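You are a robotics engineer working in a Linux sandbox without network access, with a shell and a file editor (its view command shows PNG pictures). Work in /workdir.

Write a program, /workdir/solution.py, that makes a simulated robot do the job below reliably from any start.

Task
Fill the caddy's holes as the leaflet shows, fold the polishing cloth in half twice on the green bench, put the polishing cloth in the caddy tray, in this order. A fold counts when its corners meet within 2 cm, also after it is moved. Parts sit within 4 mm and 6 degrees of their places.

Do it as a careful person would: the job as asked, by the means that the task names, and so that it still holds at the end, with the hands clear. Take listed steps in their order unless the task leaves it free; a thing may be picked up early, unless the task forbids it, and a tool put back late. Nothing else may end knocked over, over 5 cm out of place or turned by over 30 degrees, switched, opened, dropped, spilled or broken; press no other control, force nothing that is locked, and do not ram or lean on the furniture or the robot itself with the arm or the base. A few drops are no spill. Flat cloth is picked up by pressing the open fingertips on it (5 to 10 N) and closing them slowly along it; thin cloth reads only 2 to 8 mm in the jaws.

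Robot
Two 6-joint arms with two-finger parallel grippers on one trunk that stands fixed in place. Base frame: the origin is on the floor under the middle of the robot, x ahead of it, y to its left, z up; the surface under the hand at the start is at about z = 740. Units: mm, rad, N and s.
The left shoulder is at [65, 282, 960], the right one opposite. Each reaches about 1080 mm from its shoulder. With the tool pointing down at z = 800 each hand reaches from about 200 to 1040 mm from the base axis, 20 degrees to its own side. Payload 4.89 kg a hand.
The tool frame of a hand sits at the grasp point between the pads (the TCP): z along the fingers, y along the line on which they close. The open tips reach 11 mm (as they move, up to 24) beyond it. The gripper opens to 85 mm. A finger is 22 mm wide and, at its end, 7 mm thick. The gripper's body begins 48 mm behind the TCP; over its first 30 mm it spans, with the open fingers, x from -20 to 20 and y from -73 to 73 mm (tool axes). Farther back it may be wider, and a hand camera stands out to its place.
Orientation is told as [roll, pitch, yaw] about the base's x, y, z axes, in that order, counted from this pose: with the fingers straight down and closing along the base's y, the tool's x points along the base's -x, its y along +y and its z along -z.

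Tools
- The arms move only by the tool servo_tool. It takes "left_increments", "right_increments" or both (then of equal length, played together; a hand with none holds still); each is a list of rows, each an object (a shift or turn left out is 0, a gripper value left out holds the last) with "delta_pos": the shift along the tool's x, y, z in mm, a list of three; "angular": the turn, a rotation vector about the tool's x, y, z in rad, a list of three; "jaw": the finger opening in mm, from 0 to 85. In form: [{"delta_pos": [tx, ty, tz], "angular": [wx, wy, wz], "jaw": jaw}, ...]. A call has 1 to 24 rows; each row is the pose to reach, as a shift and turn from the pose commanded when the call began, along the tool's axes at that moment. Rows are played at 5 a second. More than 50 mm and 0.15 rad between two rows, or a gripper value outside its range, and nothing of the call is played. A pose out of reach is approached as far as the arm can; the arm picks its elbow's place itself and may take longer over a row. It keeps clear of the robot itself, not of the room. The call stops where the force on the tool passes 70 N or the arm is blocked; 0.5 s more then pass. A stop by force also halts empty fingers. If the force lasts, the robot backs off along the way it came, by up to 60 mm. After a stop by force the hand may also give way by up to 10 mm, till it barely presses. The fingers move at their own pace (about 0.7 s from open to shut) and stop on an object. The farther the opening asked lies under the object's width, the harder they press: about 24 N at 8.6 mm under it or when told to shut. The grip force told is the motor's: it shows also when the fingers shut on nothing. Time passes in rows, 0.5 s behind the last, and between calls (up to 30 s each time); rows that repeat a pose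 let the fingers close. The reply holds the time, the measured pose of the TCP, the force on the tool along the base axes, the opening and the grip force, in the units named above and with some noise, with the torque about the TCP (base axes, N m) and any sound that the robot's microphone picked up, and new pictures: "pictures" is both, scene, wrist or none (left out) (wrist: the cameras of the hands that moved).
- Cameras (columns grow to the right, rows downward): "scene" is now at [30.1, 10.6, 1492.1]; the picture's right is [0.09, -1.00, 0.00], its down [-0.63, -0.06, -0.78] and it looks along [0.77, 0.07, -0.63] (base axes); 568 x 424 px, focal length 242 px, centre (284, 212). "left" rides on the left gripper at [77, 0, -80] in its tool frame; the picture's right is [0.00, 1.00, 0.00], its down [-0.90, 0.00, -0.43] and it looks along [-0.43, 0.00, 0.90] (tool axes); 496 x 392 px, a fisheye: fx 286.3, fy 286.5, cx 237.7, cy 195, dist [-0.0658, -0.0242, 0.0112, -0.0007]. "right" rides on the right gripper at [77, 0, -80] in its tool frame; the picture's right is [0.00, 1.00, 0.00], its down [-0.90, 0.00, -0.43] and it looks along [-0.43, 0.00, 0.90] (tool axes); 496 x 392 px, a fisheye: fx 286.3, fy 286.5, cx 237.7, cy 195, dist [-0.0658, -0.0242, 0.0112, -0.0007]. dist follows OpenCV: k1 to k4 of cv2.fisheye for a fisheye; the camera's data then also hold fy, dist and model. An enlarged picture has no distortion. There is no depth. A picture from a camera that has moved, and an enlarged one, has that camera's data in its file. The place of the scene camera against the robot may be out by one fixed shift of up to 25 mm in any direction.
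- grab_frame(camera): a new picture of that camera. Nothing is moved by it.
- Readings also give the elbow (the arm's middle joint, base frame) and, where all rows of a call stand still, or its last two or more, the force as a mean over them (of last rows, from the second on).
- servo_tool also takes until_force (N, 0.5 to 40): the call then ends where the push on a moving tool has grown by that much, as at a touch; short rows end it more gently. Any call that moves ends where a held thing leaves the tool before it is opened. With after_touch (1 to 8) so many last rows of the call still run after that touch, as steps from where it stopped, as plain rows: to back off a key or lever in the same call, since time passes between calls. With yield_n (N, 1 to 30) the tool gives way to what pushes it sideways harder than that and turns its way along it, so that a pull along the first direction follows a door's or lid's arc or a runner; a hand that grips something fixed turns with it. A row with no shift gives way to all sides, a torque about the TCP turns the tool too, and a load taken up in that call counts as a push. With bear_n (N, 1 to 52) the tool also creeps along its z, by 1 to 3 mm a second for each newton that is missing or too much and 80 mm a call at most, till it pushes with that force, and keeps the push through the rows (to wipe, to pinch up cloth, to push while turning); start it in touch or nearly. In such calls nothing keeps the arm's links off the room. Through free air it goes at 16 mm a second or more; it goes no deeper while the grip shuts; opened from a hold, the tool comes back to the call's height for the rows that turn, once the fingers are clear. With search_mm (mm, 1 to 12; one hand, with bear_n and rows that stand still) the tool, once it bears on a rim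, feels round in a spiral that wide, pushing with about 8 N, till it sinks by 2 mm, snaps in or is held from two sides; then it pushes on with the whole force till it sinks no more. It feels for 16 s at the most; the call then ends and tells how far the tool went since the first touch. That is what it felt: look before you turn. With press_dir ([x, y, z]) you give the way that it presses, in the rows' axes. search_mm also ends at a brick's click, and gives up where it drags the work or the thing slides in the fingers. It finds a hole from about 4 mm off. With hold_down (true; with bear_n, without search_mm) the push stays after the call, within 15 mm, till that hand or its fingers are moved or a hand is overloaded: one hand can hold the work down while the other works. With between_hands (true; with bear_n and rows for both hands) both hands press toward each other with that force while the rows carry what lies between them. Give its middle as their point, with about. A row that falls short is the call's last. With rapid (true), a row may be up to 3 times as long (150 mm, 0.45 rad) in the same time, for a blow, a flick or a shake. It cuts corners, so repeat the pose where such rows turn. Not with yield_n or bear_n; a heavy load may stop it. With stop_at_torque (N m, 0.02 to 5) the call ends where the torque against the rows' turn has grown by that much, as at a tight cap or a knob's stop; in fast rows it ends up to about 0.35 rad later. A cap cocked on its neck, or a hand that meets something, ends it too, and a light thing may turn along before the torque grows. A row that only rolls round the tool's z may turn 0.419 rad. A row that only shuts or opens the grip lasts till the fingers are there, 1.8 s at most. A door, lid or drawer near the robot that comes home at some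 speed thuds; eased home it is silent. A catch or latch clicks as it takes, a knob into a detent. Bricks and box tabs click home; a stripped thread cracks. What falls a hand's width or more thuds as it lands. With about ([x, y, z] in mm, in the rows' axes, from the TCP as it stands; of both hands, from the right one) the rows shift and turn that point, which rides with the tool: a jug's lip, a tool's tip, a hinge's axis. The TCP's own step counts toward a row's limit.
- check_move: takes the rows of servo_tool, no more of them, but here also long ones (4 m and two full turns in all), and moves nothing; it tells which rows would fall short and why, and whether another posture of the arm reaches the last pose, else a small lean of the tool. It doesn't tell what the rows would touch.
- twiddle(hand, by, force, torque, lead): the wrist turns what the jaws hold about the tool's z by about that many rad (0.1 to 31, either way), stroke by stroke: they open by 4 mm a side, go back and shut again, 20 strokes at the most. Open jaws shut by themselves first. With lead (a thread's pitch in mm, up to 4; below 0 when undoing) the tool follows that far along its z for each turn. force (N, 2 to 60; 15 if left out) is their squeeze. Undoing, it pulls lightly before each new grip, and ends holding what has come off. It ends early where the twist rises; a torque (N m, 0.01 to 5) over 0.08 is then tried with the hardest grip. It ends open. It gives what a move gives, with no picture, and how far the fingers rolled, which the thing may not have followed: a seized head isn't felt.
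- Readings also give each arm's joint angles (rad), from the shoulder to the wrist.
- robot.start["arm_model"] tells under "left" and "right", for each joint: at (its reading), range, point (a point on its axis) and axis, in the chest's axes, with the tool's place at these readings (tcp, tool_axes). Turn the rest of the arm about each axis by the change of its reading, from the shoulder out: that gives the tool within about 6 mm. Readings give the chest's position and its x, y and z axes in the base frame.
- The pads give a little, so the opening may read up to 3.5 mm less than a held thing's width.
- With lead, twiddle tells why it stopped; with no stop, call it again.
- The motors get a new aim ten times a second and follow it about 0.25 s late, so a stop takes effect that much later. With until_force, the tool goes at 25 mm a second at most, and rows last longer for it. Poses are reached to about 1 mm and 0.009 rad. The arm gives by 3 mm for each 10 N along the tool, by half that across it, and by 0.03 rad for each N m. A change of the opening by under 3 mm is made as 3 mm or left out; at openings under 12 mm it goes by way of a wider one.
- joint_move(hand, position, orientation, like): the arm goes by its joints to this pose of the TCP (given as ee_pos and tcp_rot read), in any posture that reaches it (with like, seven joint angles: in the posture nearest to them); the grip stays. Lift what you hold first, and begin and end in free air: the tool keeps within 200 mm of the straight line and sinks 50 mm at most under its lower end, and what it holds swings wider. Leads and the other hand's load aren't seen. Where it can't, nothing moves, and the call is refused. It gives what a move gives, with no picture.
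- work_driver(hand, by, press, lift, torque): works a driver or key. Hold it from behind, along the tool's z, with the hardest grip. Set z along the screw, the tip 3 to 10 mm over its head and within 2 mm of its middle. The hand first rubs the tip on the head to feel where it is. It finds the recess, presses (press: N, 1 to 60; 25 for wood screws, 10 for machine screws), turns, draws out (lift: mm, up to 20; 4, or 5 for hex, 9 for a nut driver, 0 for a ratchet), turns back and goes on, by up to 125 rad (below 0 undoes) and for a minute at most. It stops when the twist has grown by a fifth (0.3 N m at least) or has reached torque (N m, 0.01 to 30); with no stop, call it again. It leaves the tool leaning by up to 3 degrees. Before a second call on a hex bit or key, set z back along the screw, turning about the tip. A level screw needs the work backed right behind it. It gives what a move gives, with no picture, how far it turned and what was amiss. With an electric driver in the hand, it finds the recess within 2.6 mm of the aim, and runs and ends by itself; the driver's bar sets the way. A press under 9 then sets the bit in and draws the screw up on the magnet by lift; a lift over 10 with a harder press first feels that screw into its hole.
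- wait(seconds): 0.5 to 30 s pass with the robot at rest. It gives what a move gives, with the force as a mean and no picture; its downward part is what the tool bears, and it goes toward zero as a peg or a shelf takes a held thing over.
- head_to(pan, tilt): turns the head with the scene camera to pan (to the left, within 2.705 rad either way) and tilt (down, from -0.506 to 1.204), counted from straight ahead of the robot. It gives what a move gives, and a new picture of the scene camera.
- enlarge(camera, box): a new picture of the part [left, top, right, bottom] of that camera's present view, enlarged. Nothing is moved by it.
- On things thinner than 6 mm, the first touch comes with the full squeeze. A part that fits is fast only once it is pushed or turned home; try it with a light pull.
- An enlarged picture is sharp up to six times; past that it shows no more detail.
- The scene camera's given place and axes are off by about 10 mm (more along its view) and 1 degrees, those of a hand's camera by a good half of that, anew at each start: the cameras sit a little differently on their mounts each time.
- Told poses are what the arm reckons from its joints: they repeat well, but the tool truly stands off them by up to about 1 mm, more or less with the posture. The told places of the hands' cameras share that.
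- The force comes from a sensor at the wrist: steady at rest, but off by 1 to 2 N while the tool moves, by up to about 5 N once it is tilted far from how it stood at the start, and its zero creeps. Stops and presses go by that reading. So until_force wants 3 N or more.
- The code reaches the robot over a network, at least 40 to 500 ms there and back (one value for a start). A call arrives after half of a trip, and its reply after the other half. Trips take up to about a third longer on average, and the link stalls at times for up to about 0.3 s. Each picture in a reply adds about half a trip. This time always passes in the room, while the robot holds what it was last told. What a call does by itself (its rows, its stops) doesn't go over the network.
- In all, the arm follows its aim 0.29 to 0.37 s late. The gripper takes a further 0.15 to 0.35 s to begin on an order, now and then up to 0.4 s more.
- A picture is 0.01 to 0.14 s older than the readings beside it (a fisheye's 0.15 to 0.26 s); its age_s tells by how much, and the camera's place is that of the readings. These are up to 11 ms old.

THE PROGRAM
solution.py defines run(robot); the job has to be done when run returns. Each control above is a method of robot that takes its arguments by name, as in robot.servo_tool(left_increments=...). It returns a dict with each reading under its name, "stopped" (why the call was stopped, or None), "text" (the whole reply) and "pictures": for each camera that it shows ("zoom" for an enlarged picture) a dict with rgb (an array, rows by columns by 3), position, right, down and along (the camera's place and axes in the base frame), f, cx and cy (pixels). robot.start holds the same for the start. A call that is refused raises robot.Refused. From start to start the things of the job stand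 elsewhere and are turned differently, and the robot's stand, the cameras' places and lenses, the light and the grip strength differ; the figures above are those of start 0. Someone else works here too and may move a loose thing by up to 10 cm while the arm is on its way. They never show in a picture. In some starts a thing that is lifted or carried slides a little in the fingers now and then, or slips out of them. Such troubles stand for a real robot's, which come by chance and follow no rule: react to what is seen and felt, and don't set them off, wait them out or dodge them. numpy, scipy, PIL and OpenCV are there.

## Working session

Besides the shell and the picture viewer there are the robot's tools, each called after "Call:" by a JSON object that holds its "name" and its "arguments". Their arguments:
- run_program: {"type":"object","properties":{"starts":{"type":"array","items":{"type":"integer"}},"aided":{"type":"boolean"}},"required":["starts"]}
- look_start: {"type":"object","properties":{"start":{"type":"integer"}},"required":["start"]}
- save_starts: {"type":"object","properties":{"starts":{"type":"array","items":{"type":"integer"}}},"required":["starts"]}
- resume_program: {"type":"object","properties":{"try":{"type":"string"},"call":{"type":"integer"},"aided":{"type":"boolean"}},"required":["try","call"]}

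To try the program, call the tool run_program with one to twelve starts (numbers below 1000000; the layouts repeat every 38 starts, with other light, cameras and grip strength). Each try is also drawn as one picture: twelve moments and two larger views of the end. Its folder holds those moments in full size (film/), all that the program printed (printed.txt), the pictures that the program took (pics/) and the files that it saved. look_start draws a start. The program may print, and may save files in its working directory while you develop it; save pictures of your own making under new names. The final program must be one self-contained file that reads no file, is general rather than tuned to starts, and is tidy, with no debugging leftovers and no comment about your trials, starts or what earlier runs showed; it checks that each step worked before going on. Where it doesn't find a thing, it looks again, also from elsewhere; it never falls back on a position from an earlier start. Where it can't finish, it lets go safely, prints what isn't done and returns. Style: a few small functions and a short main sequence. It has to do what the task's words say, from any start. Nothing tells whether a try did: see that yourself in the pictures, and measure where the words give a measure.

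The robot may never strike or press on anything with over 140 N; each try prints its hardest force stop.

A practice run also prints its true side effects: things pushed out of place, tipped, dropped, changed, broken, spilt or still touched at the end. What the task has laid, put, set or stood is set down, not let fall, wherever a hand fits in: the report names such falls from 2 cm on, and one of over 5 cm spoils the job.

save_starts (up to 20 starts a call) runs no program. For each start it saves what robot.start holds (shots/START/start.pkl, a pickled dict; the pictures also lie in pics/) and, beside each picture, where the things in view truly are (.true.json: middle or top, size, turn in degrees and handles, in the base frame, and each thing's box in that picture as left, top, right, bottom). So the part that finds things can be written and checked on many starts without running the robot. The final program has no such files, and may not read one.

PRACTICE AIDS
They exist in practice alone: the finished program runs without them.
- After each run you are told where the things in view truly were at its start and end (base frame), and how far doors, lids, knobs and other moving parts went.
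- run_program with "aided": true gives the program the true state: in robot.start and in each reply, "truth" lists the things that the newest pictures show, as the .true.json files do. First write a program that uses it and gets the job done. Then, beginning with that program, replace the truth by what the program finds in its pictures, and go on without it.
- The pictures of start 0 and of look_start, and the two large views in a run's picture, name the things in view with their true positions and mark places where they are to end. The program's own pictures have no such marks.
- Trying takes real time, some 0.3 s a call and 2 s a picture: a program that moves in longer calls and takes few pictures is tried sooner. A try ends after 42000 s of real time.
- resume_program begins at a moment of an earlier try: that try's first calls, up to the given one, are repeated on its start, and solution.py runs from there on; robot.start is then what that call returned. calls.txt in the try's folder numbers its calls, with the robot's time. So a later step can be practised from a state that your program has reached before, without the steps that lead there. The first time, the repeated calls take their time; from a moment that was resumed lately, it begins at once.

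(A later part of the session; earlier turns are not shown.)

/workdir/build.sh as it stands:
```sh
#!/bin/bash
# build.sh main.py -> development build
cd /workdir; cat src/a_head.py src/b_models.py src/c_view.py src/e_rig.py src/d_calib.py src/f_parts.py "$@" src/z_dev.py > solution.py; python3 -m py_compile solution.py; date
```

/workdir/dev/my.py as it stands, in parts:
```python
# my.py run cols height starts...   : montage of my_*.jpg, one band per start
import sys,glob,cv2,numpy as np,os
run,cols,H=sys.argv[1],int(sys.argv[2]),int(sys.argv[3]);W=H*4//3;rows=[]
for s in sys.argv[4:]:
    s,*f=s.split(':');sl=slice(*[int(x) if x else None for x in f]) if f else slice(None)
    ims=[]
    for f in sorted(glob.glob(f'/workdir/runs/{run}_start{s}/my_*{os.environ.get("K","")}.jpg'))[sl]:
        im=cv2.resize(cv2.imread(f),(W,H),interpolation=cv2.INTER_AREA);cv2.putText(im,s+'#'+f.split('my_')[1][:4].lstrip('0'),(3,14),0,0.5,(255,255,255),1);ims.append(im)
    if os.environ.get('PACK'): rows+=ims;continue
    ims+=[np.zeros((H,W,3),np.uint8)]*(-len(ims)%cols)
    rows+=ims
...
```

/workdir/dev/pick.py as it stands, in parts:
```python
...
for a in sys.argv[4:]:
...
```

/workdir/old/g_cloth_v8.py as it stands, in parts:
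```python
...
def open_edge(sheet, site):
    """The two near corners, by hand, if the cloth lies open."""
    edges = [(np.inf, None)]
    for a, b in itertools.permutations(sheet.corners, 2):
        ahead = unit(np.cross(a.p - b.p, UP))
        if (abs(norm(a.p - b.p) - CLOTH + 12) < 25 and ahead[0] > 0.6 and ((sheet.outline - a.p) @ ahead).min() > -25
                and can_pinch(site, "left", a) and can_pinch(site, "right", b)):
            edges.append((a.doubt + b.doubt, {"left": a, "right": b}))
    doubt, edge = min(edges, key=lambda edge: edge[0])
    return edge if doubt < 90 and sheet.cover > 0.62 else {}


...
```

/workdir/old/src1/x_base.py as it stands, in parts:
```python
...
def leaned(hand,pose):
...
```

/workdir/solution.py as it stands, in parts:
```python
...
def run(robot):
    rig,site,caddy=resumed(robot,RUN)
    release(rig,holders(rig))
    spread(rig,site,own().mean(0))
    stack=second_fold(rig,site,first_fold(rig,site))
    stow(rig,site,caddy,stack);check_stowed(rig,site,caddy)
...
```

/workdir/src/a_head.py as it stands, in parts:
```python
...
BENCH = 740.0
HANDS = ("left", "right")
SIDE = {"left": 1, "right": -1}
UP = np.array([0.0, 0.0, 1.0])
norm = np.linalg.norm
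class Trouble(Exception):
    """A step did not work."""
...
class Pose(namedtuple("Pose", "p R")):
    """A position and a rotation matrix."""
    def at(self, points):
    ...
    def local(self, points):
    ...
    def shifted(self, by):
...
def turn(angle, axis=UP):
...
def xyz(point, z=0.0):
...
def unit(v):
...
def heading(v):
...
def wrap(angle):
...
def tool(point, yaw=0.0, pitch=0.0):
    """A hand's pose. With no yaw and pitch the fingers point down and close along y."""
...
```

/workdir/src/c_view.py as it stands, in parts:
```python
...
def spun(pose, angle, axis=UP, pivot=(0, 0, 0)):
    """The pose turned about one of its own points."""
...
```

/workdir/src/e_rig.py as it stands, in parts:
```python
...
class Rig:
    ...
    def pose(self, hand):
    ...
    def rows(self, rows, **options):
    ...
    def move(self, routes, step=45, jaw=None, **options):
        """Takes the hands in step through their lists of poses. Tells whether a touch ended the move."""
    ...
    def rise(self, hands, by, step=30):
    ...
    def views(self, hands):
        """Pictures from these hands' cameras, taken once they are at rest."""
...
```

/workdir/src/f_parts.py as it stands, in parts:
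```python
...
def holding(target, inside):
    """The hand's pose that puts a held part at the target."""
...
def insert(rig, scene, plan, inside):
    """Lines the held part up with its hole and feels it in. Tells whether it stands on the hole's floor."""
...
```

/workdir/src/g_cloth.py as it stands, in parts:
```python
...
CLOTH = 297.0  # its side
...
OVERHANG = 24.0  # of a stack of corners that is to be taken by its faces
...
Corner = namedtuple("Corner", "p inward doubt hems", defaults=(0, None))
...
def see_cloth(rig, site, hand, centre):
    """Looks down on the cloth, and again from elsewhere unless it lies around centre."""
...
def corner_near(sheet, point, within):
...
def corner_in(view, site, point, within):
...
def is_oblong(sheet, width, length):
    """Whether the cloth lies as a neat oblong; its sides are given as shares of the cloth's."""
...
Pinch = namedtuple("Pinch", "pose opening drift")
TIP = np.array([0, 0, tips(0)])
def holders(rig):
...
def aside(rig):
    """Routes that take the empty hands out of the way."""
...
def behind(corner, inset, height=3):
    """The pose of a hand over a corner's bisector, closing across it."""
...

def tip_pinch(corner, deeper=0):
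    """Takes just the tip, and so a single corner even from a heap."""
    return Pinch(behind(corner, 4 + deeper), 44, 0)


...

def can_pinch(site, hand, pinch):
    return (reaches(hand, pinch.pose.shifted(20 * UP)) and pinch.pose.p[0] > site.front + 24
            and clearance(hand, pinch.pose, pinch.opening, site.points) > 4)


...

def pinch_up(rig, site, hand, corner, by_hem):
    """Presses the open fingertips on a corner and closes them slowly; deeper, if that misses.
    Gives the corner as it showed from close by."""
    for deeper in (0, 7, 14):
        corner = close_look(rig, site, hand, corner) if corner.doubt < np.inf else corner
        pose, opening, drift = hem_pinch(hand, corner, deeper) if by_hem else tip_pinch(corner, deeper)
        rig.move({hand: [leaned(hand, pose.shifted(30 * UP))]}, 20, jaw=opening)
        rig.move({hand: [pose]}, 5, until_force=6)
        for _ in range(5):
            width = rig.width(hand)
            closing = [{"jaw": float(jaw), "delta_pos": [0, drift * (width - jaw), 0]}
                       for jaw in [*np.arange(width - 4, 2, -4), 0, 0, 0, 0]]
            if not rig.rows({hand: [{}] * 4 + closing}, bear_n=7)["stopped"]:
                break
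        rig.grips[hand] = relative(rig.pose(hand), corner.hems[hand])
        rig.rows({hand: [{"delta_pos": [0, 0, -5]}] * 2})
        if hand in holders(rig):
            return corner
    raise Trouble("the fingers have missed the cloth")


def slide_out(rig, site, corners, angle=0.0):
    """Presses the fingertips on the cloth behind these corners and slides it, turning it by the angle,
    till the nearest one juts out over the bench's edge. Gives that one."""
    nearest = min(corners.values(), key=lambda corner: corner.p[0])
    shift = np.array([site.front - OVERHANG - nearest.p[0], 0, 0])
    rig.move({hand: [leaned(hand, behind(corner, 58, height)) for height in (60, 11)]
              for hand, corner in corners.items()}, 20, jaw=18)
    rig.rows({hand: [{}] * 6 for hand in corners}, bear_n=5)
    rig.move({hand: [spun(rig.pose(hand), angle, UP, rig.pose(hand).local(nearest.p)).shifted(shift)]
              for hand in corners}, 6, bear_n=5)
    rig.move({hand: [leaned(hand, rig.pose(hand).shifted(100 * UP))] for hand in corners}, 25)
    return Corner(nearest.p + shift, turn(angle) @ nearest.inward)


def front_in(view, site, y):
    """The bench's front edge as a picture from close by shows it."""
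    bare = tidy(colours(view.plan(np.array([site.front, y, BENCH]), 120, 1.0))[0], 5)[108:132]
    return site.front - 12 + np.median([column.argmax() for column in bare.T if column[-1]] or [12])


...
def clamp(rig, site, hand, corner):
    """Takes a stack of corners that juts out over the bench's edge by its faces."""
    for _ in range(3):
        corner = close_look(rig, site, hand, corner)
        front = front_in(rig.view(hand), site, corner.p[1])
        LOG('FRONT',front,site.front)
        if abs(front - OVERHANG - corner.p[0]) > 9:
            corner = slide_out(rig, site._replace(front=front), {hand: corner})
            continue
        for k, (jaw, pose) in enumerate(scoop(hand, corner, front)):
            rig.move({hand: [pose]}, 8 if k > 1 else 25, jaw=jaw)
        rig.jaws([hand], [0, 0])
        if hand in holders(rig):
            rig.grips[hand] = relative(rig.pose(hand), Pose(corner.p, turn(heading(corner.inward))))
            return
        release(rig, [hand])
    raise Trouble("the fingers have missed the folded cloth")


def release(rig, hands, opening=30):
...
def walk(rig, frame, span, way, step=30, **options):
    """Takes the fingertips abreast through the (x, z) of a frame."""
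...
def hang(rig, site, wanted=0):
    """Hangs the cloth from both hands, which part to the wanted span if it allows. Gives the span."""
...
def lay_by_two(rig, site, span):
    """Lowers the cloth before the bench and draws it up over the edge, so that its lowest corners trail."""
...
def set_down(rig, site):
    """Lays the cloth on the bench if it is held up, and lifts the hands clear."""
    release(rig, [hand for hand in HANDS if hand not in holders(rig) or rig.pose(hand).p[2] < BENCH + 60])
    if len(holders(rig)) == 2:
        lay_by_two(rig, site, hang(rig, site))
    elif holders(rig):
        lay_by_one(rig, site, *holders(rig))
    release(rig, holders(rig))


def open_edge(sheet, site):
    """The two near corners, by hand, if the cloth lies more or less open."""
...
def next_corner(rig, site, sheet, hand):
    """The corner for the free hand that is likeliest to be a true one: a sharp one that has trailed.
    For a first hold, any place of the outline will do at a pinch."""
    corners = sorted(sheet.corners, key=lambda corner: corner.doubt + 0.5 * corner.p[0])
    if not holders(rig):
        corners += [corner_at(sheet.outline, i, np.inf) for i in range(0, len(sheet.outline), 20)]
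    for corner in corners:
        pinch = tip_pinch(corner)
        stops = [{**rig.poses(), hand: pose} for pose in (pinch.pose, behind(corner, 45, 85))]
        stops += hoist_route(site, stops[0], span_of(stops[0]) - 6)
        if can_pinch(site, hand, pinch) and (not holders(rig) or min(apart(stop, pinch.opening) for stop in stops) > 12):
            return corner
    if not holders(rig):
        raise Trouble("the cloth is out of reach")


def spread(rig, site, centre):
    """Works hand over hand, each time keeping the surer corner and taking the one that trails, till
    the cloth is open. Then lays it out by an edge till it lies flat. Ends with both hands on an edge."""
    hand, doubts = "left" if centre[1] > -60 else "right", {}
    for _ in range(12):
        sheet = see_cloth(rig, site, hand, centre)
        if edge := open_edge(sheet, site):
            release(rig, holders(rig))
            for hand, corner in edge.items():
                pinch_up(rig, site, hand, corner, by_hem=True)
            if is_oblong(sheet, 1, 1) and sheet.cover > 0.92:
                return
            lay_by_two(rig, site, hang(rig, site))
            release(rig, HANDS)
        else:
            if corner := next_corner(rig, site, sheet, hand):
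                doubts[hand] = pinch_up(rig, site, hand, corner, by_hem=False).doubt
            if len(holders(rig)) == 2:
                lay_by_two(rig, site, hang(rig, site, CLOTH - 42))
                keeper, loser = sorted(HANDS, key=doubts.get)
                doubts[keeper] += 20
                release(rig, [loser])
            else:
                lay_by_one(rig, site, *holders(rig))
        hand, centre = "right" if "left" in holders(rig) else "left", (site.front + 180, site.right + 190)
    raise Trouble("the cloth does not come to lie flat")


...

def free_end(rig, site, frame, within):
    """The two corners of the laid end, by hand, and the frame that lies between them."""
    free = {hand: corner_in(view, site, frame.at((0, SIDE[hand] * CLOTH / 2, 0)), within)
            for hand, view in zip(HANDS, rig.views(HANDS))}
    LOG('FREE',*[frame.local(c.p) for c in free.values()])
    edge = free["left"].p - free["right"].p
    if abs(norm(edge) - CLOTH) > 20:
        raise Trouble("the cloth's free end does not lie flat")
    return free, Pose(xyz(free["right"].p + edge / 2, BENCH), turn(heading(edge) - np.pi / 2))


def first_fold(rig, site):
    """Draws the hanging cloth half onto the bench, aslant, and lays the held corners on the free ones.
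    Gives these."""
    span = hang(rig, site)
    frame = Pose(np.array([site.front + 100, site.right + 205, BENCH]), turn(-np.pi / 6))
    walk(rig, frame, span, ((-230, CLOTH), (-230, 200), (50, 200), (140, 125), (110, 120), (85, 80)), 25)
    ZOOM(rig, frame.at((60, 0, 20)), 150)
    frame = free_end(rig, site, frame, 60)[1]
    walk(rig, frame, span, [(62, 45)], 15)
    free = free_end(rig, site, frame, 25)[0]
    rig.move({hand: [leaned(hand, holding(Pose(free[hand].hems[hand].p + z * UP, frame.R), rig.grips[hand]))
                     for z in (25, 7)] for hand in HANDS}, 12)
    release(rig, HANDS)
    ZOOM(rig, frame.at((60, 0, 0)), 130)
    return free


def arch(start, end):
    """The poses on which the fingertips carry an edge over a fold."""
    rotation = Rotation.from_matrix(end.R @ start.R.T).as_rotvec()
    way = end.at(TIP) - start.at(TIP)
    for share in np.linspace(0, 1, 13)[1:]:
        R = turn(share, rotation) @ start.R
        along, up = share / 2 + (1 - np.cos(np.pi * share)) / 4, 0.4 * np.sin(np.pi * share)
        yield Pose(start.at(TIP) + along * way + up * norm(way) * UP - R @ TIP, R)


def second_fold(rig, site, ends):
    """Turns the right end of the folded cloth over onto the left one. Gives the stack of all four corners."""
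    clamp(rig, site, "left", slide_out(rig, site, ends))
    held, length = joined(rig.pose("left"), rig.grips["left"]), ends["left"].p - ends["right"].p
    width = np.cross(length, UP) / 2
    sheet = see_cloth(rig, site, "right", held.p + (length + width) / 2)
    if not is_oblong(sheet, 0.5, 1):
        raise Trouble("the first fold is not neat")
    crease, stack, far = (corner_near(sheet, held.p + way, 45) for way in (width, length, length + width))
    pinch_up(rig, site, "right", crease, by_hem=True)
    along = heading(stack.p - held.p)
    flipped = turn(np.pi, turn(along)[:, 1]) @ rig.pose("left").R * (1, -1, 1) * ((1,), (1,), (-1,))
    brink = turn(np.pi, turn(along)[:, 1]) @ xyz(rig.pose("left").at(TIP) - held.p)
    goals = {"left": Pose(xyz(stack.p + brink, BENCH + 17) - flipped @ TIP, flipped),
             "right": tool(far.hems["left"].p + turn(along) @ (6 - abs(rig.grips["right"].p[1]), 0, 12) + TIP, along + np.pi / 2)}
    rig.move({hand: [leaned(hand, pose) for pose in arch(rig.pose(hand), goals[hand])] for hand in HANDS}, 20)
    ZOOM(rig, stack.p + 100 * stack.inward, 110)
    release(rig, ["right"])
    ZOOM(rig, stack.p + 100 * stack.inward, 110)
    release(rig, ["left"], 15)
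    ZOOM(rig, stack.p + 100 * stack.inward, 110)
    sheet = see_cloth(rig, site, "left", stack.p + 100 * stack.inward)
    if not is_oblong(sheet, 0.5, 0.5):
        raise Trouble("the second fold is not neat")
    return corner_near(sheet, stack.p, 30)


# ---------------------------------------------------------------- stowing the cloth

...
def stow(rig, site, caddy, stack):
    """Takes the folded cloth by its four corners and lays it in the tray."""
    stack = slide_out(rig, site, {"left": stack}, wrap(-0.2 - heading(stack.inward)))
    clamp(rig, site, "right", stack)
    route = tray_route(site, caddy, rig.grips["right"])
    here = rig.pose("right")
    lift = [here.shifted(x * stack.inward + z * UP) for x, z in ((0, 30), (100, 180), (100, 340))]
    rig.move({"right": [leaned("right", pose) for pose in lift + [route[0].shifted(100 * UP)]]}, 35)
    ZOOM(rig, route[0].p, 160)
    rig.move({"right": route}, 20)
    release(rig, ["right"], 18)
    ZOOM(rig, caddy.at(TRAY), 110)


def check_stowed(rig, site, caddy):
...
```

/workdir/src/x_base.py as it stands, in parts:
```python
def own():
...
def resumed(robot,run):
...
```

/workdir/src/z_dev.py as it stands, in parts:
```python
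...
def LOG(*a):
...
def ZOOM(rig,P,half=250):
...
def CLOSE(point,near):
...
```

View /workdir/view/a.png

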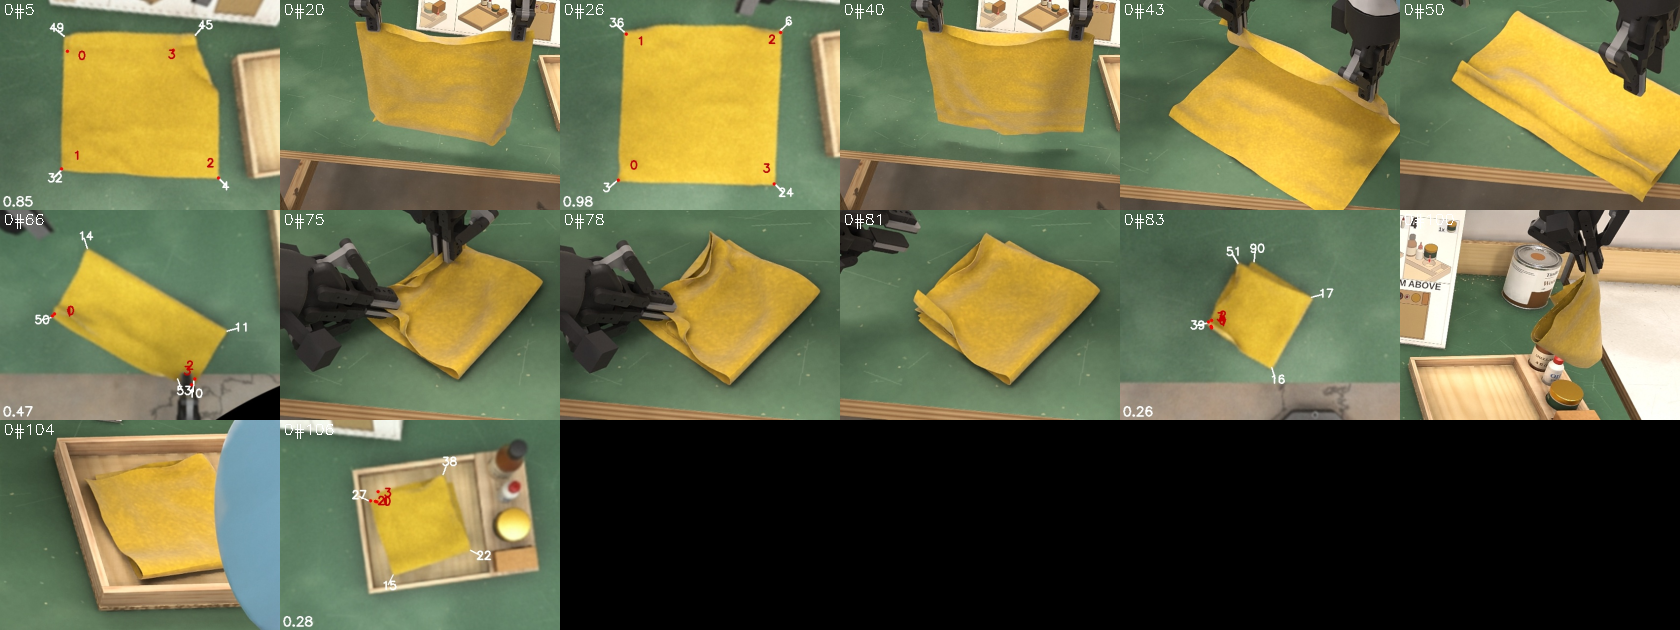

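```bash
cd /workdir && cp src/g_cloth.py old/g_cloth_v9.py && cat > dev/ed.py <<'E'
class F:
    def __init__(s,p): s.p='/workdir/src/'+p;s.t=open(s.p).read()
    def rep(s,a,b):
        assert s.t.count(a)==1,(s.t.count(a),a);s.t=s.t.replace(a,b);return s
    def span(s,a,b,new):
        i=s.t.index(a);j=s.t.index(b,i) if b else len(s.t);s.t=s.t[:i]+new+s.t[j:];return s
    def save(s): open(s.p,'w').write(s.t)
E
python3 - <<'E'
import sys;sys.path.insert(0,'dev')
from ed import F
f=F('g_cloth.py')
f.span('def tip_pinch','def can_pinch','''def tip_pinch(hand, corner, deeper=0):
    """Takes just the tip, and so a single corner even from a heap."""
    return Pinch(behind(corner, 4 + deeper), 44, 0)


def hem_pinch(hand, corner, deeper=0):
    """Rucks up the edge beside a corner against the inner finger, which stands still.
    Held so, the cloth hangs flat and can be turned over."""
    hem = corner.hems[hand]
    yaw = heading(hem.R[:, 0]) - SIDE[hand] * np.pi / 2
    return Pinch(tool(hem.at((16 + deeper, 0, 1)) + TIP, yaw), 32, SIDE[hand] / 2)


''')
f.rep('def pinch_up(rig, site, hand, corner, by_hem):','def pinch_up(rig, site, hand, corner, style, depths=(0, 6, 12)):')
f.rep('for deeper in (0, 7, 14):','for deeper in depths:')
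f.rep('hem_pinch(hand, corner, deeper) if by_hem else tip_pinch(corner, deeper)','style(hand, corner, deeper)')
f.rep('pinch = tip_pinch(corner)','pinch = tip_pinch(hand, corner)')
f.rep('by_hem=False','tip_pinch')
f.span('def slide_out','def front_in','''def slide_out(rig, site, hand, corner, middle, bearing):
    """Presses the open fingertips on the folded cloth's middle, and turns and slides it till the corner
    juts out over the bench's edge with its bisector along the bearing. Gives the corner's new place."""
    angle = wrap(bearing - heading(corner.inward) - 1) + 1
    goal = np.array([site.front - OVERHANG, site.right + 100, corner.p[2]])
    rig.move({**{other: route * 2 for other, route in aside(rig).items()},
              hand: [leaned(hand, tool(xyz(middle, BENCH + z) + TIP, -angle / 2)) for z in (90, 14)]}, 30, jaw=60)
    rig.rows({hand: [{}] * 8}, bear_n=5)
    here = rig.pose(hand)
    rig.move({hand: [spun(here, angle, UP, here.local(corner.p)).shifted(goal - corner.p)]}, 7, bear_n=5)
    rig.rise([hand], 80)
    return Corner(goal, turn(bearing)[:, 0])


''')
f.rep('''corner = slide_out(rig, site._replace(front=front), {hand: corner})''','''corner = slide_out(rig, site._replace(front=front), hand, corner, corner.p + 100 * corner.inward,
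                               heading(corner.inward))''')
f.span('''            for hand, corner in edge.items():
''','''            lay_by_two(rig, site, hang(rig, site))
            release(rig, HANDS)''','''            for hand, corner in edge.items():
                pinch_up(rig, site, hand, corner, hem_pinch)
''')
f.rep('''        if edge := open_edge(sheet, site):
''','''        if edge := open_edge(sheet, site):
            if not holders(rig) and is_oblong(sheet, 1, 1) and sheet.cover > 0.93:
                return sheet, edge
''')
f.rep("Ends with both hands on an edge.","Gives the sheet and its near edge.")
f.span('def free_end','def arch','')
f.span('def second_fold','# ---------------------------------------------------------------- stowing','''def turned_over(rig, hand, target, along, height):
    """The hand's pose that lays what it holds upside down on the target, by a fold square to along."""
    here, mirror = rig.pose(hand), np.eye(3) - 2 * np.outer(along, along)
    tip = xyz(target + mirror @ (here.at(TIP) - here.at(rig.grips[hand].p)), BENCH + height)
    R = mirror @ here.R * (1, -1, 1)
    return Pose(tip - R @ TIP, R)


def fold(rig, goals):
    rig.move({hand: [leaned(hand, pose) for pose in arch(rig.pose(hand), goals[hand])] for hand in HANDS}, 20)
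    ZOOM(rig, np.mean([g.at(TIP) for g in goals.values()], 0), 130)


def see_folded(rig, site, hand, centre, length):
    sheet = see_cloth(rig, site, hand, centre)
    if not is_oblong(sheet, 0.5, length):
        raise Trouble("the cloth does not lie neatly folded")
    return sheet


def first_fold(rig, site, sheet, edge):
    """Turns the near edge over onto the far one. Gives the far corners, by hand."""
    along = unit(np.cross(edge["left"].p - edge["right"].p, UP))
    far = {hand: corner_near(sheet, corner.p + CLOTH * along, 30) for hand, corner in edge.items()}
    for hand, corner in edge.items():
        pinch_up(rig, site, hand, corner, hem_pinch)
    fold(rig, {hand: turned_over(rig, hand, far[hand].hems[other].p, along, 10) for hand, other in (HANDS, HANDS[::-1])})
    release(rig, HANDS)
    ZOOM(rig, sheet.outline.mean(0) + 75 * along, 130)
    return far


def second_fold(rig, site, far):
    """Turns the folded cloth round, then its near end over onto the other. Gives the stack of four corners."""
    length = far["right"].p - far["left"].p
    sheet = see_folded(rig, site, "left", far["left"].p + length / 2 + np.cross(length, UP) / 4, 1)
    pair = corner_near(sheet, far["left"].p, 40)._replace(inward=unit(length + np.cross(length, UP)))
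    pair = slide_out(rig, site, "left", pair, sheet.outline.mean(0), 0.26)
    clamp(rig, site, "left", pair)
    length = CLOTH * turn(np.pi / 4) @ pair.inward
    width = np.cross(length, UP) / 2
    sheet = see_folded(rig, site, "right", pair.p + (length + width) / 2, 1)
    crease, stack, beyond = (corner_near(sheet, pair.p + way, 60) for way in (width, length, length + width))
    pinch_up(rig, site, "right", crease, hem_pinch, (-11, -5, 0))
    along = unit(beyond.p - crease.p)
    fold(rig, {"left": turned_over(rig, "left", stack.p, along, 18),
               "right": turned_over(rig, "right", beyond.hems["left"].p + 5 * along, along, 16)})
    release(rig, ["right"])
    ZOOM(rig, stack.p + 100 * stack.inward, 110)
    release(rig, ["left"], 15)
    ZOOM(rig, stack.p + 100 * stack.inward, 110)
    return stack


''')
f.span('    stack = slide_out(rig, site, {"left": stack}','    clamp(rig, site, "right"','''    sheet = see_folded(rig, site, "left", stack.p + 100 * stack.inward, 0.5)
    stack, middle = corner_near(sheet, stack.p, 30), sheet.outline.mean(0)
    stack = slide_out(rig, site, "left", Corner(stack.p, unit(middle - stack.p)), middle, -0.15)
''')
f.save()
E
cat > src/x1.py <<'E'
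RUN='050_start0'
def run(robot):
    rig,site,caddy=resumed(robot,RUN)
    stack=second_fold(rig,site,first_fold(rig,site,*spread(rig,site,own().mean(0))))
    stow(rig,site,caddy,stack);check_stowed(rig,site,caddy)
E
sed -i 's/^    stack=second/    release(rig,holders(rig))\n&/' src/x1.py; ./build.sh src/g_cloth.py src/x_base.py src/x1.py
```

```text
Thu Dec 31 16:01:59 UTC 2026
```

Call:
{"name": "resume_program", "arguments": {"try": "050_start0", "call": 161, "aided": true}}

```text
start 0: the program ran to its end; ended at 616 s after 115 calls; force stops 0; side effects: none; picture: runs/058_start0/film.png
truly, at the start (base frame, mm): polishing caddy middle [767.0, -276.0, 754.0], turned -172.0 degrees; shellac bottle middle [718.0, -39.0, 798.0], turned -84.0 degrees; oil dropper middle [851.0, 420.0, 791.0], turned -8.0 degrees; beeswax jar middle [902.0, 326.0, 767.0], turned -168.0 degrees; cork block middle [847.0, 226.0, 762.0], turned -57.0 degrees; polishing cloth middle [637.0, 325.0, 760.0], its own corners [[568.0, 421.0, 741.0], [669.0, 353.0, 741.0], [614.0, 224.0, 741.0], [697.0, 249.0, 746.0]], 18% lying open; green bench top [878.0, 80.0, 740.0], turned -90.0 degrees; caddy tray top [761.0, -238.0, 746.0], turned -172.0 degrees
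truly, at the end (base frame, mm): polishing caddy middle [767.0, -276.0, 754.0], turned -172.0 degrees; shellac bottle middle [860.0, -374.0, 804.0], turned -106.0 degrees; oil dropper middle [813.0, -380.0, 797.0], turned -79.0 degrees; beeswax jar middle [757.0, -387.0, 773.0], turned 140.0 degrees; cork block middle [699.0, -395.0, 768.0], turned -172.0 degrees; polishing cloth middle [733.0, -225.0, 753.0], its own corners [[714.0, -151.0, 746.0], [692.0, -166.0, 751.0], [677.0, -160.0, 752.0], [743.0, -181.0, 753.0]], 22% lying open; green bench top [878.0, 80.0, 740.0], turned -90.0 degrees; caddy tray top [761.0, -238.0, 746.0], turned -172.0 degrees
real 584
```

```bash
cd /workdir && K='[sz]' A=24 ./zl.sh 6 210 75 2 | grep -v -e "until_f" -e CLOSE | awk '/^  #/{l=$0;next} {if(l)printf "%s",substr(l,1,42); l=""; print}'
```

```text
058_start0
  #24 L8 [851 201 909] a-90 w30 R8 [850 -2   T [[591,243,750],[863,231,754],[871,-57,755],[587,-47,745]]
  #25 L14 [723 121 1172] [  0   6 -13] w30SHEET 0.98 (590,243) d0 (874,-58) d6 (586,-47) d19 (869,233) d36
OBLONG 1.0 1.02 0.98 0.96
  #31 L15 [620 213 765] a-94 F[-1.7 -0.5 6   T [[626,239,741],[862,234,754],[870,-56,755],[585,-43,745]]
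  #32 L2 [620 213 767] a-94 w2.0    T [[629,238,741],[862,234,754],[870,-56,755],[585,-43,745]]
  #37 R15 [617 -15 765] a90 F[-1.5 0.5 6.2   T [[629,237,741],[863,222,754],[858,-70,753],[617,-35,759]]
  #38 R2 [616 -15 767] a90 w2.0    T [[629,237,741],[863,222,754],[858,-70,753],[616,-35,761]]
  #39 L24 [841 205 772] a-88 w2.0 R24 [843   T [[849,228,743],[863,218,754],[873,-70,753],[842,-49,766]]
   T [[849,228,743],[863,218,754],[873,-70,753],[842,-49,765]]
  #41 L2 [841 207 773] a-88 w30 R2 [843 -3   T [[837,222,762],[864,215,754],[880,-73,753],[830,-56,750]]
  #42 L8 [840 206 908] a-88 w30 R8 [843 -2   T [[819,218,763],[864,215,754],[880,-73,754],[826,-55,748]]
  #44 L14 [751 98 1169] [  0  -3 -15] w30 SHEET 0.45 (882,-75) d1 (762,-80) d4 (750,221) d17 (868,218) d38
OBLONG 0.46 1.02 0.45 0.94
  #47 L8 [816 71 762] a-74 F[0.0 0.2 0.5]    T [[820,218,763],[864,216,754],[879,-73,754],[826,-55,746]]
  #48 L24 [661 122 761] a45 F[1.8 -0.4 5.9   T [[525,66,762],[510,107,753],[762,243,753],[769,187,746]]
  #49 L6 [622 134 761] a75 F[2.0 -0.6 4.3]   T [[532,18,762],[494,49,743],[649,290,753],[683,244,747]]
  #50 L3 [621 135 839] a74 w60    T [[533,18,762],[492,50,734],[649,290,754],[683,245,748]]
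  #51 L10 [545 48 848] a15 w60 R10 [539 -5FRONT 528 526
  #56 L3 [602 58 760] a0 F[-0.4 1.2 5.1] w   T [[538,12,762],[498,42,749],[649,285,754],[684,242,748]]
  #58 L5 [548 46 849] a12 w60 R5 [540 -519FRONT 528 526
  #64 L9 [520 46 762] [ 52   0 -90] w39    T [[539,12,763],[512,39,762],[649,285,754],[684,242,748]]
  #65 L2 [511 46 758] [ 52   0 -90] w15    T [[531,10,757],[512,39,765],[649,285,754],[684,241,747]]
  #66 L1 [506 46 757] [ 52   0 -90] w11    T [[533,24,767],[506,39,763],[649,284,753],[682,238,747]]
  #68 R15 [618 114 1174] a34 w60 SHEET 0.42 (510,29) d7 (649,281) d4 (748,218) d13 (511,60) d39 (582,-29) d1
OBLONG 0.46 1.01 0.42 0.91
  #74 R15 [573 2.9 766] a144 F[-1.8 -1.8 7   T [[529,28,769],[506,39,763],[649,284,754],[682,238,748]]
  #75 R2 [572 3.2 768] a144 w0.0  stopped    T [[529,27,768],[506,39,763],[649,284,754],[682,238,748]]
  #80 R15 [578 12 765] a144 F[-2.5 -1.8 7.   T [[528,22,769],[507,39,763],[649,284,754],[682,238,748]]
  #82 L24 [602 192 863] [-17 -27 -17] w11    T [[628,204,853],[608,197,867],[654,286,754],[683,239,748]]
  #83 L14 [647 271 772] [-52   0  22] w4.3   T [[657,280,764],[649,272,771],[652,288,751],[687,242,747]]
   T [[657,280,764],[648,273,771],[652,288,751],[687,242,747]]
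  #85 R2 [714 213 779] a147 w29    T [[656,280,764],[648,273,770],[652,288,751],[687,242,746]]
  #86 R8 [712 211 915] [ -5   2 148] w30    T [[656,280,765],[648,273,771],[652,288,752],[688,243,744]]
  #88 L2 [646 272 772] [-52   0  22] w14    T [[659,285,745],[648,278,768],[650,289,748],[688,244,744]]
  #89 L8 [635 298 894] [-52   0  22] w14    T [[660,287,741],[650,290,748],[651,288,750],[688,246,743]]
  #91 L20 [726 173 1169] [ 0 11 -9] w14 R2SHEET 0.24 (562,178) d11 (751,240) d24 (675,105) d18 (653,295) d64 (750,209
OBLONG 0.48 0.53 0.24 0.92
  #94 L8 [659 202 763] a-39 F[0.4 -0.2 1.4   T [[660,287,741],[650,289,750],[651,288,750],[688,246,742]]
  #95 L24 [603 48 762] a28 F[1.3 1.4 4.5]    T [[524,89,740],[519,75,749],[521,75,750],[576,92,742]]
  #96 L4 [594 21 762] a38 F[0.8 1.8 3.6] w   T [[513,43,734],[507,32,748],[508,33,749],[559,60,742]]
  #97 L3 [594 22 840] a38 w60    T [[515,43,732],[505,31,745],[508,33,749],[558,60,743]]
  #98 L15 [539 520 1118] a0 w60 R15 [546 3FRONT 527 526
  #104 R9 [519 22 762] [-51   0  90] w39    T [[515,43,733],[508,35,747],[509,34,751],[558,60,743]]
  #105 R2 [510 20 758] [-52   0  90] w15    T [[513,48,729],[509,33,751],[508,34,750],[557,60,743]]
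  #106 R1 [505 22 758] [-52   0  90] w5.9    T [[514,59,727],[509,30,754],[507,36,755],[552,62,743]]
  #107 R2 [505 22 761] [-52   0  90] w4.3    T [[512,56,731],[509,30,757],[507,36,758],[550,62,743]]
TRAY ((3.1),135,0,0.55,(18))
  #108 R24 [833 -282 1105] [-21   9  39] w   T [[850,-253,1075],[840,-279,1100],[844,-274,1101],[869,-275,1053]]
   T [[850,-253,1076],[840,-279,1100],[844,-274,1101],[869,-275,1053]]
  #110 R22 [695 -182 785] [-22   8  39] w3   T [[713,-153,754],[702,-179,779],[706,-174,780],[740,-183,748]]
  #111 R2 [695 -182 784] [-22   8  39] w18   T [[715,-153,747],[697,-174,775],[701,-168,777],[743,-182,751]]
  #112 R8 [691 -169 916] [-22   8  39] w18   T [[714,-151,746],[692,-166,751],[677,-160,752],[743,-181,753]]
  #114 L8 [540 520 1120] a0 w60 R8 [777 -2SHEET 0.22 (664,-289) d0 (792,-307) d6 (805,-164) d4 (675,-161) d75
STOWED 102
OBLONG 0.47 0.5 0.22 0.92
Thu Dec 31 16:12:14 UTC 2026
```

View /workdir/view/a.png

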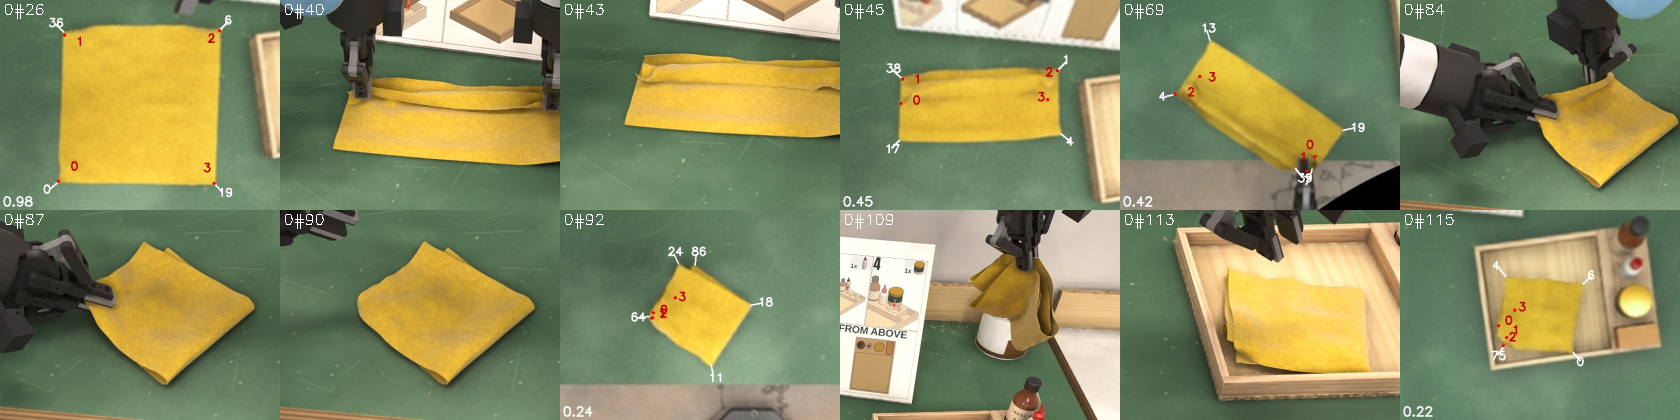

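```bash
cd /workdir && cp src/g_cloth.py old/g_cloth_v10.py; PACK=1 K=z python3 dev/pick.py 050 6 210 15:216-229 21:205-218 0:175-188 2:318-332 19:375-389 12:148-163
```

```text
(no output)
```

View /workdir/view/a.png

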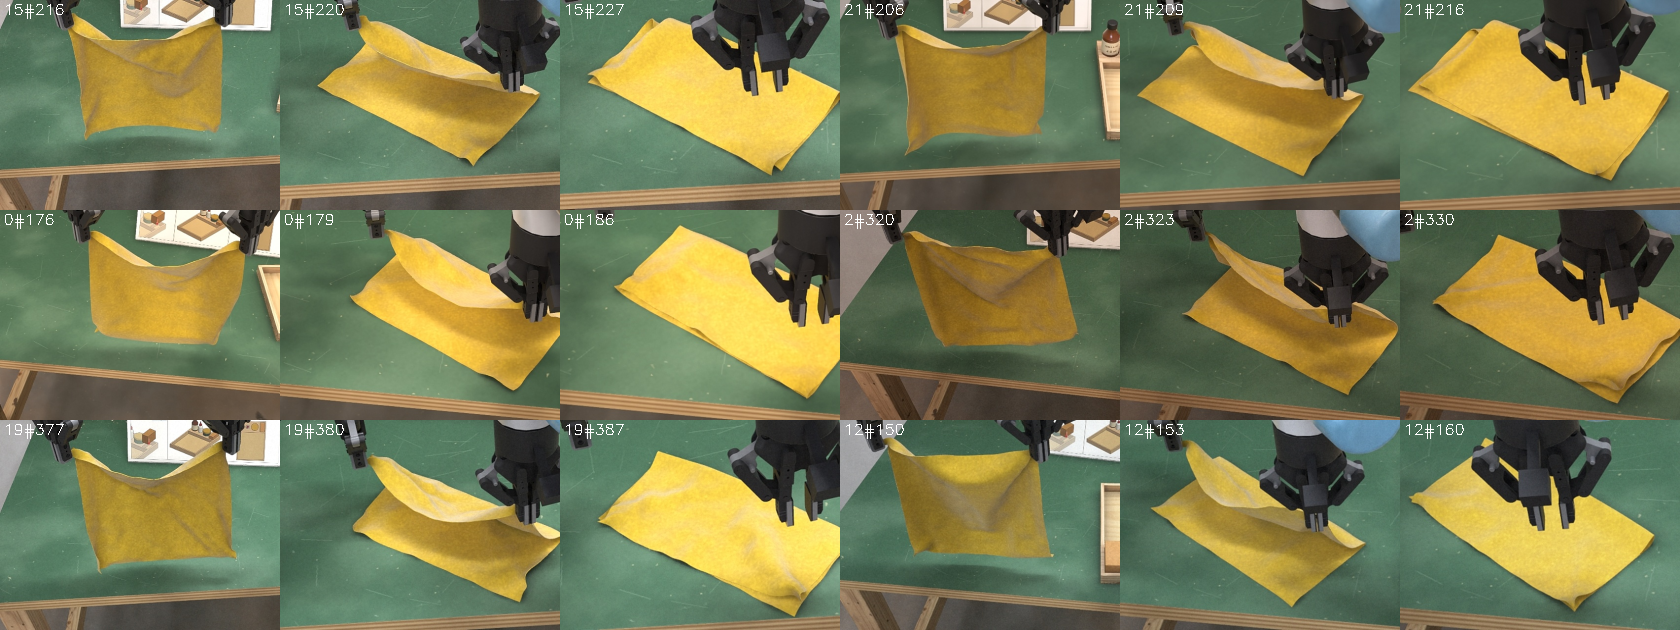

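```bash
cd /workdir && python3 - <<'E'
import sys;sys.path.insert(0,'dev')
from ed import F
f=F('g_cloth.py')
f.rep("tool(hem.at((16 + deeper, 0, 1)) + TIP, yaw), 32,","tool(hem.at((21 + deeper, 0, 1)) + TIP, yaw), 30,")
f.rep("(-11, -5, 0)","(-14, -8, -2)")
f.span('def first_fold','    clamp(rig, site, "left", pair)','''def free_end(rig, site, frame, within):
    """The two corners of the laid end, by hand, and the frame that lies between them."""
    free = {hand: corner_in(view, site, frame.at((0, SIDE[hand] * CLOTH / 2, 0)), within)
            for hand, view in zip(HANDS, rig.views(HANDS))}
    LOG('FREE',*[frame.local(c.p) for c in free.values()])
    edge = free["left"].p - free["right"].p
    if abs(norm(edge) - CLOTH) > 20:
        raise Trouble("the cloth's free end does not lie flat")
    return free, Pose(xyz(free["right"].p + edge / 2, BENCH), turn(heading(edge) - np.pi / 2))


def first_fold(rig, site, edge):
    """Hangs the cloth by an edge, draws half of it onto the bench, aslant, and lays the held corners
    on the free ones. Gives these."""
    for hand, corner in edge.items():
        pinch_up(rig, site, hand, corner, hem_pinch)
    span = hang(rig, site)
    frame = Pose(np.array([site.front + 105, site.right + 205, BENCH]), turn(-np.pi / 6))
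    walk(rig, frame, span, ((-235, CLOTH), (-235, 200), (85, 200), (175, 125), (120, 115), (85, 80)), 25)
    ZOOM(rig, frame.at((60, 0, 20)), 150)
    frame = free_end(rig, site, frame, 60)[1]
    walk(rig, frame, span, [(62, 45)], 15)
    free = free_end(rig, site, frame, 25)[0]
    rig.move({hand: [leaned(hand, holding(Pose(free[hand].hems[hand].p + z * UP, frame.R), rig.grips[hand]))
                     for z in (25, 5)] for hand in HANDS}, 12)
    rig.rows({hand: [{}] * 6 + [{"jaw": jaw, "delta_pos": [0, -side * jaw / 2, 0]} for jaw in (12, 16, 20, 24, 28, 32, 32, 32)]
              for hand, side in SIDE.items()}, bear_n=5)
    rig.rise(HANDS, 90)
    ZOOM(rig, frame.at((60, 0, 0)), 130)
    return free


def second_fold(rig, site, ends):
    """Turns the folded cloth's right end over onto the left one. Gives the stack of all four corners."""
    length = ends["left"].p - ends["right"].p
    pair = Corner(ends["right"].p, unit(length + np.cross(length, UP)))
    pair = slide_out(rig, site, "left", pair, pair.p + length / 2 + np.cross(length, UP) / 4, 0.26)
''')
f.rep("return sheet, edge","return edge").rep("Gives the sheet and its near edge.","Gives its near edge.")
f.save()
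E
cat > src/x1.py <<'E'
RUN='050_start0'
def run(robot):
    rig,site,caddy=resumed(robot,RUN)
    release(rig,holders(rig))
    edge=open_edge(see_cloth(rig,site,'left',own().mean(0)),site)
    stack=second_fold(rig,site,first_fold(rig,site,edge))
    stow(rig,site,caddy,stack);check_stowed(rig,site,caddy)
E
cat > zs.sh <<'E'
#!/bin/bash
# compact log + pictures
K=${K:-'[sz]'} /workdir/zl.sh ${1:-6} ${2:-210} 80 ${3:-0} | grep -v -e "until_f" -e CLOSE -e FRONT | awk '/^  #/{l=$0;next} {if(l)printf "%s",substr(l,3,22); l=""; print}' | sed -E 's/ +T / /; s/,7([0-9][0-9])\]/,\1]/g; s/\],\[/ | /g; s/\[\[|\]\]//g'
E
chmod +x zs.sh; ./build.sh src/g_cloth.py src/x_base.py src/x1.py
```

```text
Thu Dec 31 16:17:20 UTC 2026
```

Call:
{"name": "resume_program", "arguments": {"try": "050_start0", "call": 161, "aided": true}}

```text
start 0: the program ran to its end; ended at 579 s after 100 calls; force stops 0; side effects: none; picture: runs/059_start0/film.png
truly, at the start (base frame, mm): polishing caddy middle [767.0, -276.0, 754.0], turned -172.0 degrees; shellac bottle middle [718.0, -39.0, 798.0], turned -84.0 degrees; oil dropper middle [851.0, 420.0, 791.0], turned -8.0 degrees; beeswax jar middle [902.0, 326.0, 767.0], turned -168.0 degrees; cork block middle [847.0, 226.0, 762.0], turned -57.0 degrees; polishing cloth middle [637.0, 325.0, 760.0], its own corners [[568.0, 421.0, 741.0], [669.0, 353.0, 741.0], [614.0, 224.0, 741.0], [697.0, 249.0, 746.0]], 18% lying open; green bench top [878.0, 80.0, 740.0], turned -90.0 degrees; caddy tray top [761.0, -238.0, 746.0], turned -172.0 degrees
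truly, at the end (base frame, mm): polishing caddy middle [767.0, -276.0, 754.0], turned -172.0 degrees; shellac bottle middle [860.0, -374.0, 804.0], turned -106.0 degrees; oil dropper middle [813.0, -380.0, 797.0], turned -79.0 degrees; beeswax jar middle [757.0, -387.0, 773.0], turned 140.0 degrees; cork block middle [699.0, -395.0, 768.0], turned -172.0 degrees; polishing cloth middle [769.0, -236.0, 750.0], its own corners [[811.0, -148.0, 758.0], [812.0, -155.0, 753.0], [830.0, -167.0, 751.0], [814.0, -152.0, 756.0]], 26% lying open; green bench top [878.0, 80.0, 740.0], turned -90.0 degrees; caddy tray top [761.0, -238.0, 746.0], turned -172.0 degrees
real 514
```

```bash
cd /workdir && A=18 ./zs.sh 6 210 1
```

```text
059_start0
#22 R14 [683 -59 765] 869,194,57 | 677,195,49 | 671,-83,47 | 870,-4,53
#23 R2 [683 -59 767] a 869,194,57 | 677,195,49 | 671,-82,49 | 870,-4,53
#24 L12 [550 210 1091] 559,249,816 | 544,232,1073 | 539,-35,1074 | 572,-12,816
 561,249,816 | 544,232,1073 | 539,-36,1074 | 569,-12,816
 569,249,816 | 544,232,1073 | 539,-36,1074 | 563,-7,816
#27 L24 [676 245 963] 593,329,50 | 686,267,946 | 543,35,945 | 522,70,693
#28 L14 [761 197 844] 696,274,52 | 771,218,826 | 628,-14,825 | 553,27,45
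 696,274,52 | 771,218,826 | 628,-15,825 | 553,27,45
FREE [-13 144   2. ] [ -12 -137    2. ]
#31 L4 [731 219 809] a 696,274,52 | 741,241,92 | 599,8,91 | 553,27,45
 696,274,52 | 741,241,92 | 599,7,91 | 553,27,45
FREE [  1.7 140.    2. ] [   2.  -142    2. ]
#33 L5 [709 230 771] a 696,274,53 | 719,252,54 | 582,13,51 | 554,29,46
#34 L14 [696 238 765] 692,277,51 | 705,262,44 | 573,24,46 | 553,29,43
#35 L4 [695 239 852] a 694,275,54 | 706,264,44 | 569,21,43 | 553,28,43
#39 L8 [635 124 760] a 659,284,53 | 672,273,44 | 528,28,43 | 514,32,43
#40 L3 [634 124 838] a 659,284,53 | 671,273,44 | 528,29,43 | 513,33,43
#45 L8 [611 58 763] a0 659,284,53 | 671,273,44 | 527,29,45 | 513,33,43
#46 L2 [600 62 760] a0 659,285,53 | 672,273,44 | 516,38,40 | 509,35,38
#47 L3 [600 63 840] a0 659,285,53 | 672,273,44 | 516,39,41 | 508,35,38
#54 L9 [519 40 762] [ 659,285,53 | 672,273,44 | 515,39,43 | 510,34,45
#55 L2 [511 39 757] [ 659,285,53 | 672,273,44 | 514,40,48 | 511,35,49
#56 L1 [506 40 758] [ 659,285,53 | 672,273,44 | 515,40,51 | 511,36,53
#58 R15 [618 114 1171] 658,285,53 | 671,273,44 | 515,40,51 | 511,36,53
SHEET 0.49 (780,215) d11 (660,286) d10 (613,-36) d18 (525,25) d57 (520,56) d74
OBLONG 0.51 1.03 0.49 0.92
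#62 R7 [594 -15 797] a 658,285,53 | 671,273,44 | 515,40,51 | 511,36,53
#64 R15 [602 -2.9 766] 659,283,53 | 671,271,44 | 515,40,51 | 511,36,53
#65 R2 [602 -1.8 768] 659,283,53 | 671,271,44 | 515,40,51 | 511,36,53
#66 L24 [606 198 871] 659,283,54 | 672,271,45 | 610,195,860 | 613,195,869
#67 L14 [655 285 773] 655,281,52 | 666,274,44 | 657,276,66 | 662,283,70
#69 R2 [743 212 782] [ 655,281,51 | 666,274,44 | 657,276,66 | 662,283,71
#70 R8 [740 209 917] [ 656,280,51 | 667,275,43 | 688,281,47 | 666,283,68
#72 L2 [655 285 773] [ 655,282,47 | 667,275,41 | 688,281,47 | 664,284,62
#73 L8 [644 311 895] [ 655,281,50 | 667,275,42 | 688,281,47 | 663,287,55
#75 L20 [730 176 1168]SHEET 0.26 (790,218) d5 (589,162) d13 (719,86) d21 (661,289) d36
OBLONG 0.53 0.53 0.26 0.93
#78 L8 [688 190 762] a 655,281,50 | 667,275,43 | 688,281,48 | 663,286,56
#79 L24 [615 46 761] a 521,72,49 | 532,78,42 | 539,98,47 | 521,80,53
#80 L4 [602 22 761] a3 506,32,49 | 516,40,42 | 519,61,47 | 504,40,52
#81 L3 [602 22 839] a3 505,32,49 | 515,39,41 | 519,61,46 | 504,40,52
#88 R9 [519 33 762] [- 505,32,49 | 515,40,42 | 519,61,47 | 504,40,52
#89 R2 [510 34 758] [- 508,31,54 | 515,38,47 | 519,61,47 | 505,39,57
#90 R1 [506 33 760] [- 507,30,58 | 514,38,53 | 515,61,48 | 505,38,62
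#91 R2 [506 33 760] [-TRAY ((2.7),45,0,0.4,(12))
#92 R24 [676 -195 1102 674,-196,1100 | 681,-200,1093 | 704,-196,1092 | 680,-193,1103
#93 R6 [709 -302 1104] 708,-302,1103 | 711,-309,1095 | 731,-318,1094 | 713,-303,1106
 709,-302,1102 | 711,-308,1095 | 732,-318,1094 | 713,-303,1105
#95 R22 [805 -165 782] 804,-166,81 | 806,-172,74 | 828,-183,72 | 808,-167,84
#96 R2 [805 -165 782] 806,-160,78 | 809,-165,72 | 829,-171,64 | 810,-163,79
#97 R8 [810 -149 912] 811,-148,58 | 812,-155,53 | 830,-167,51 | 814,-152,56
#99 L9 [540 520 1120] SHEET 0.27 (679,-187) d14 (857,-291) d17 (716,-330) d31 (813,-146) d40
STOWED 91
OBLONG 0.53 0.55 0.27 0.92
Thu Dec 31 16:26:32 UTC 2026
```

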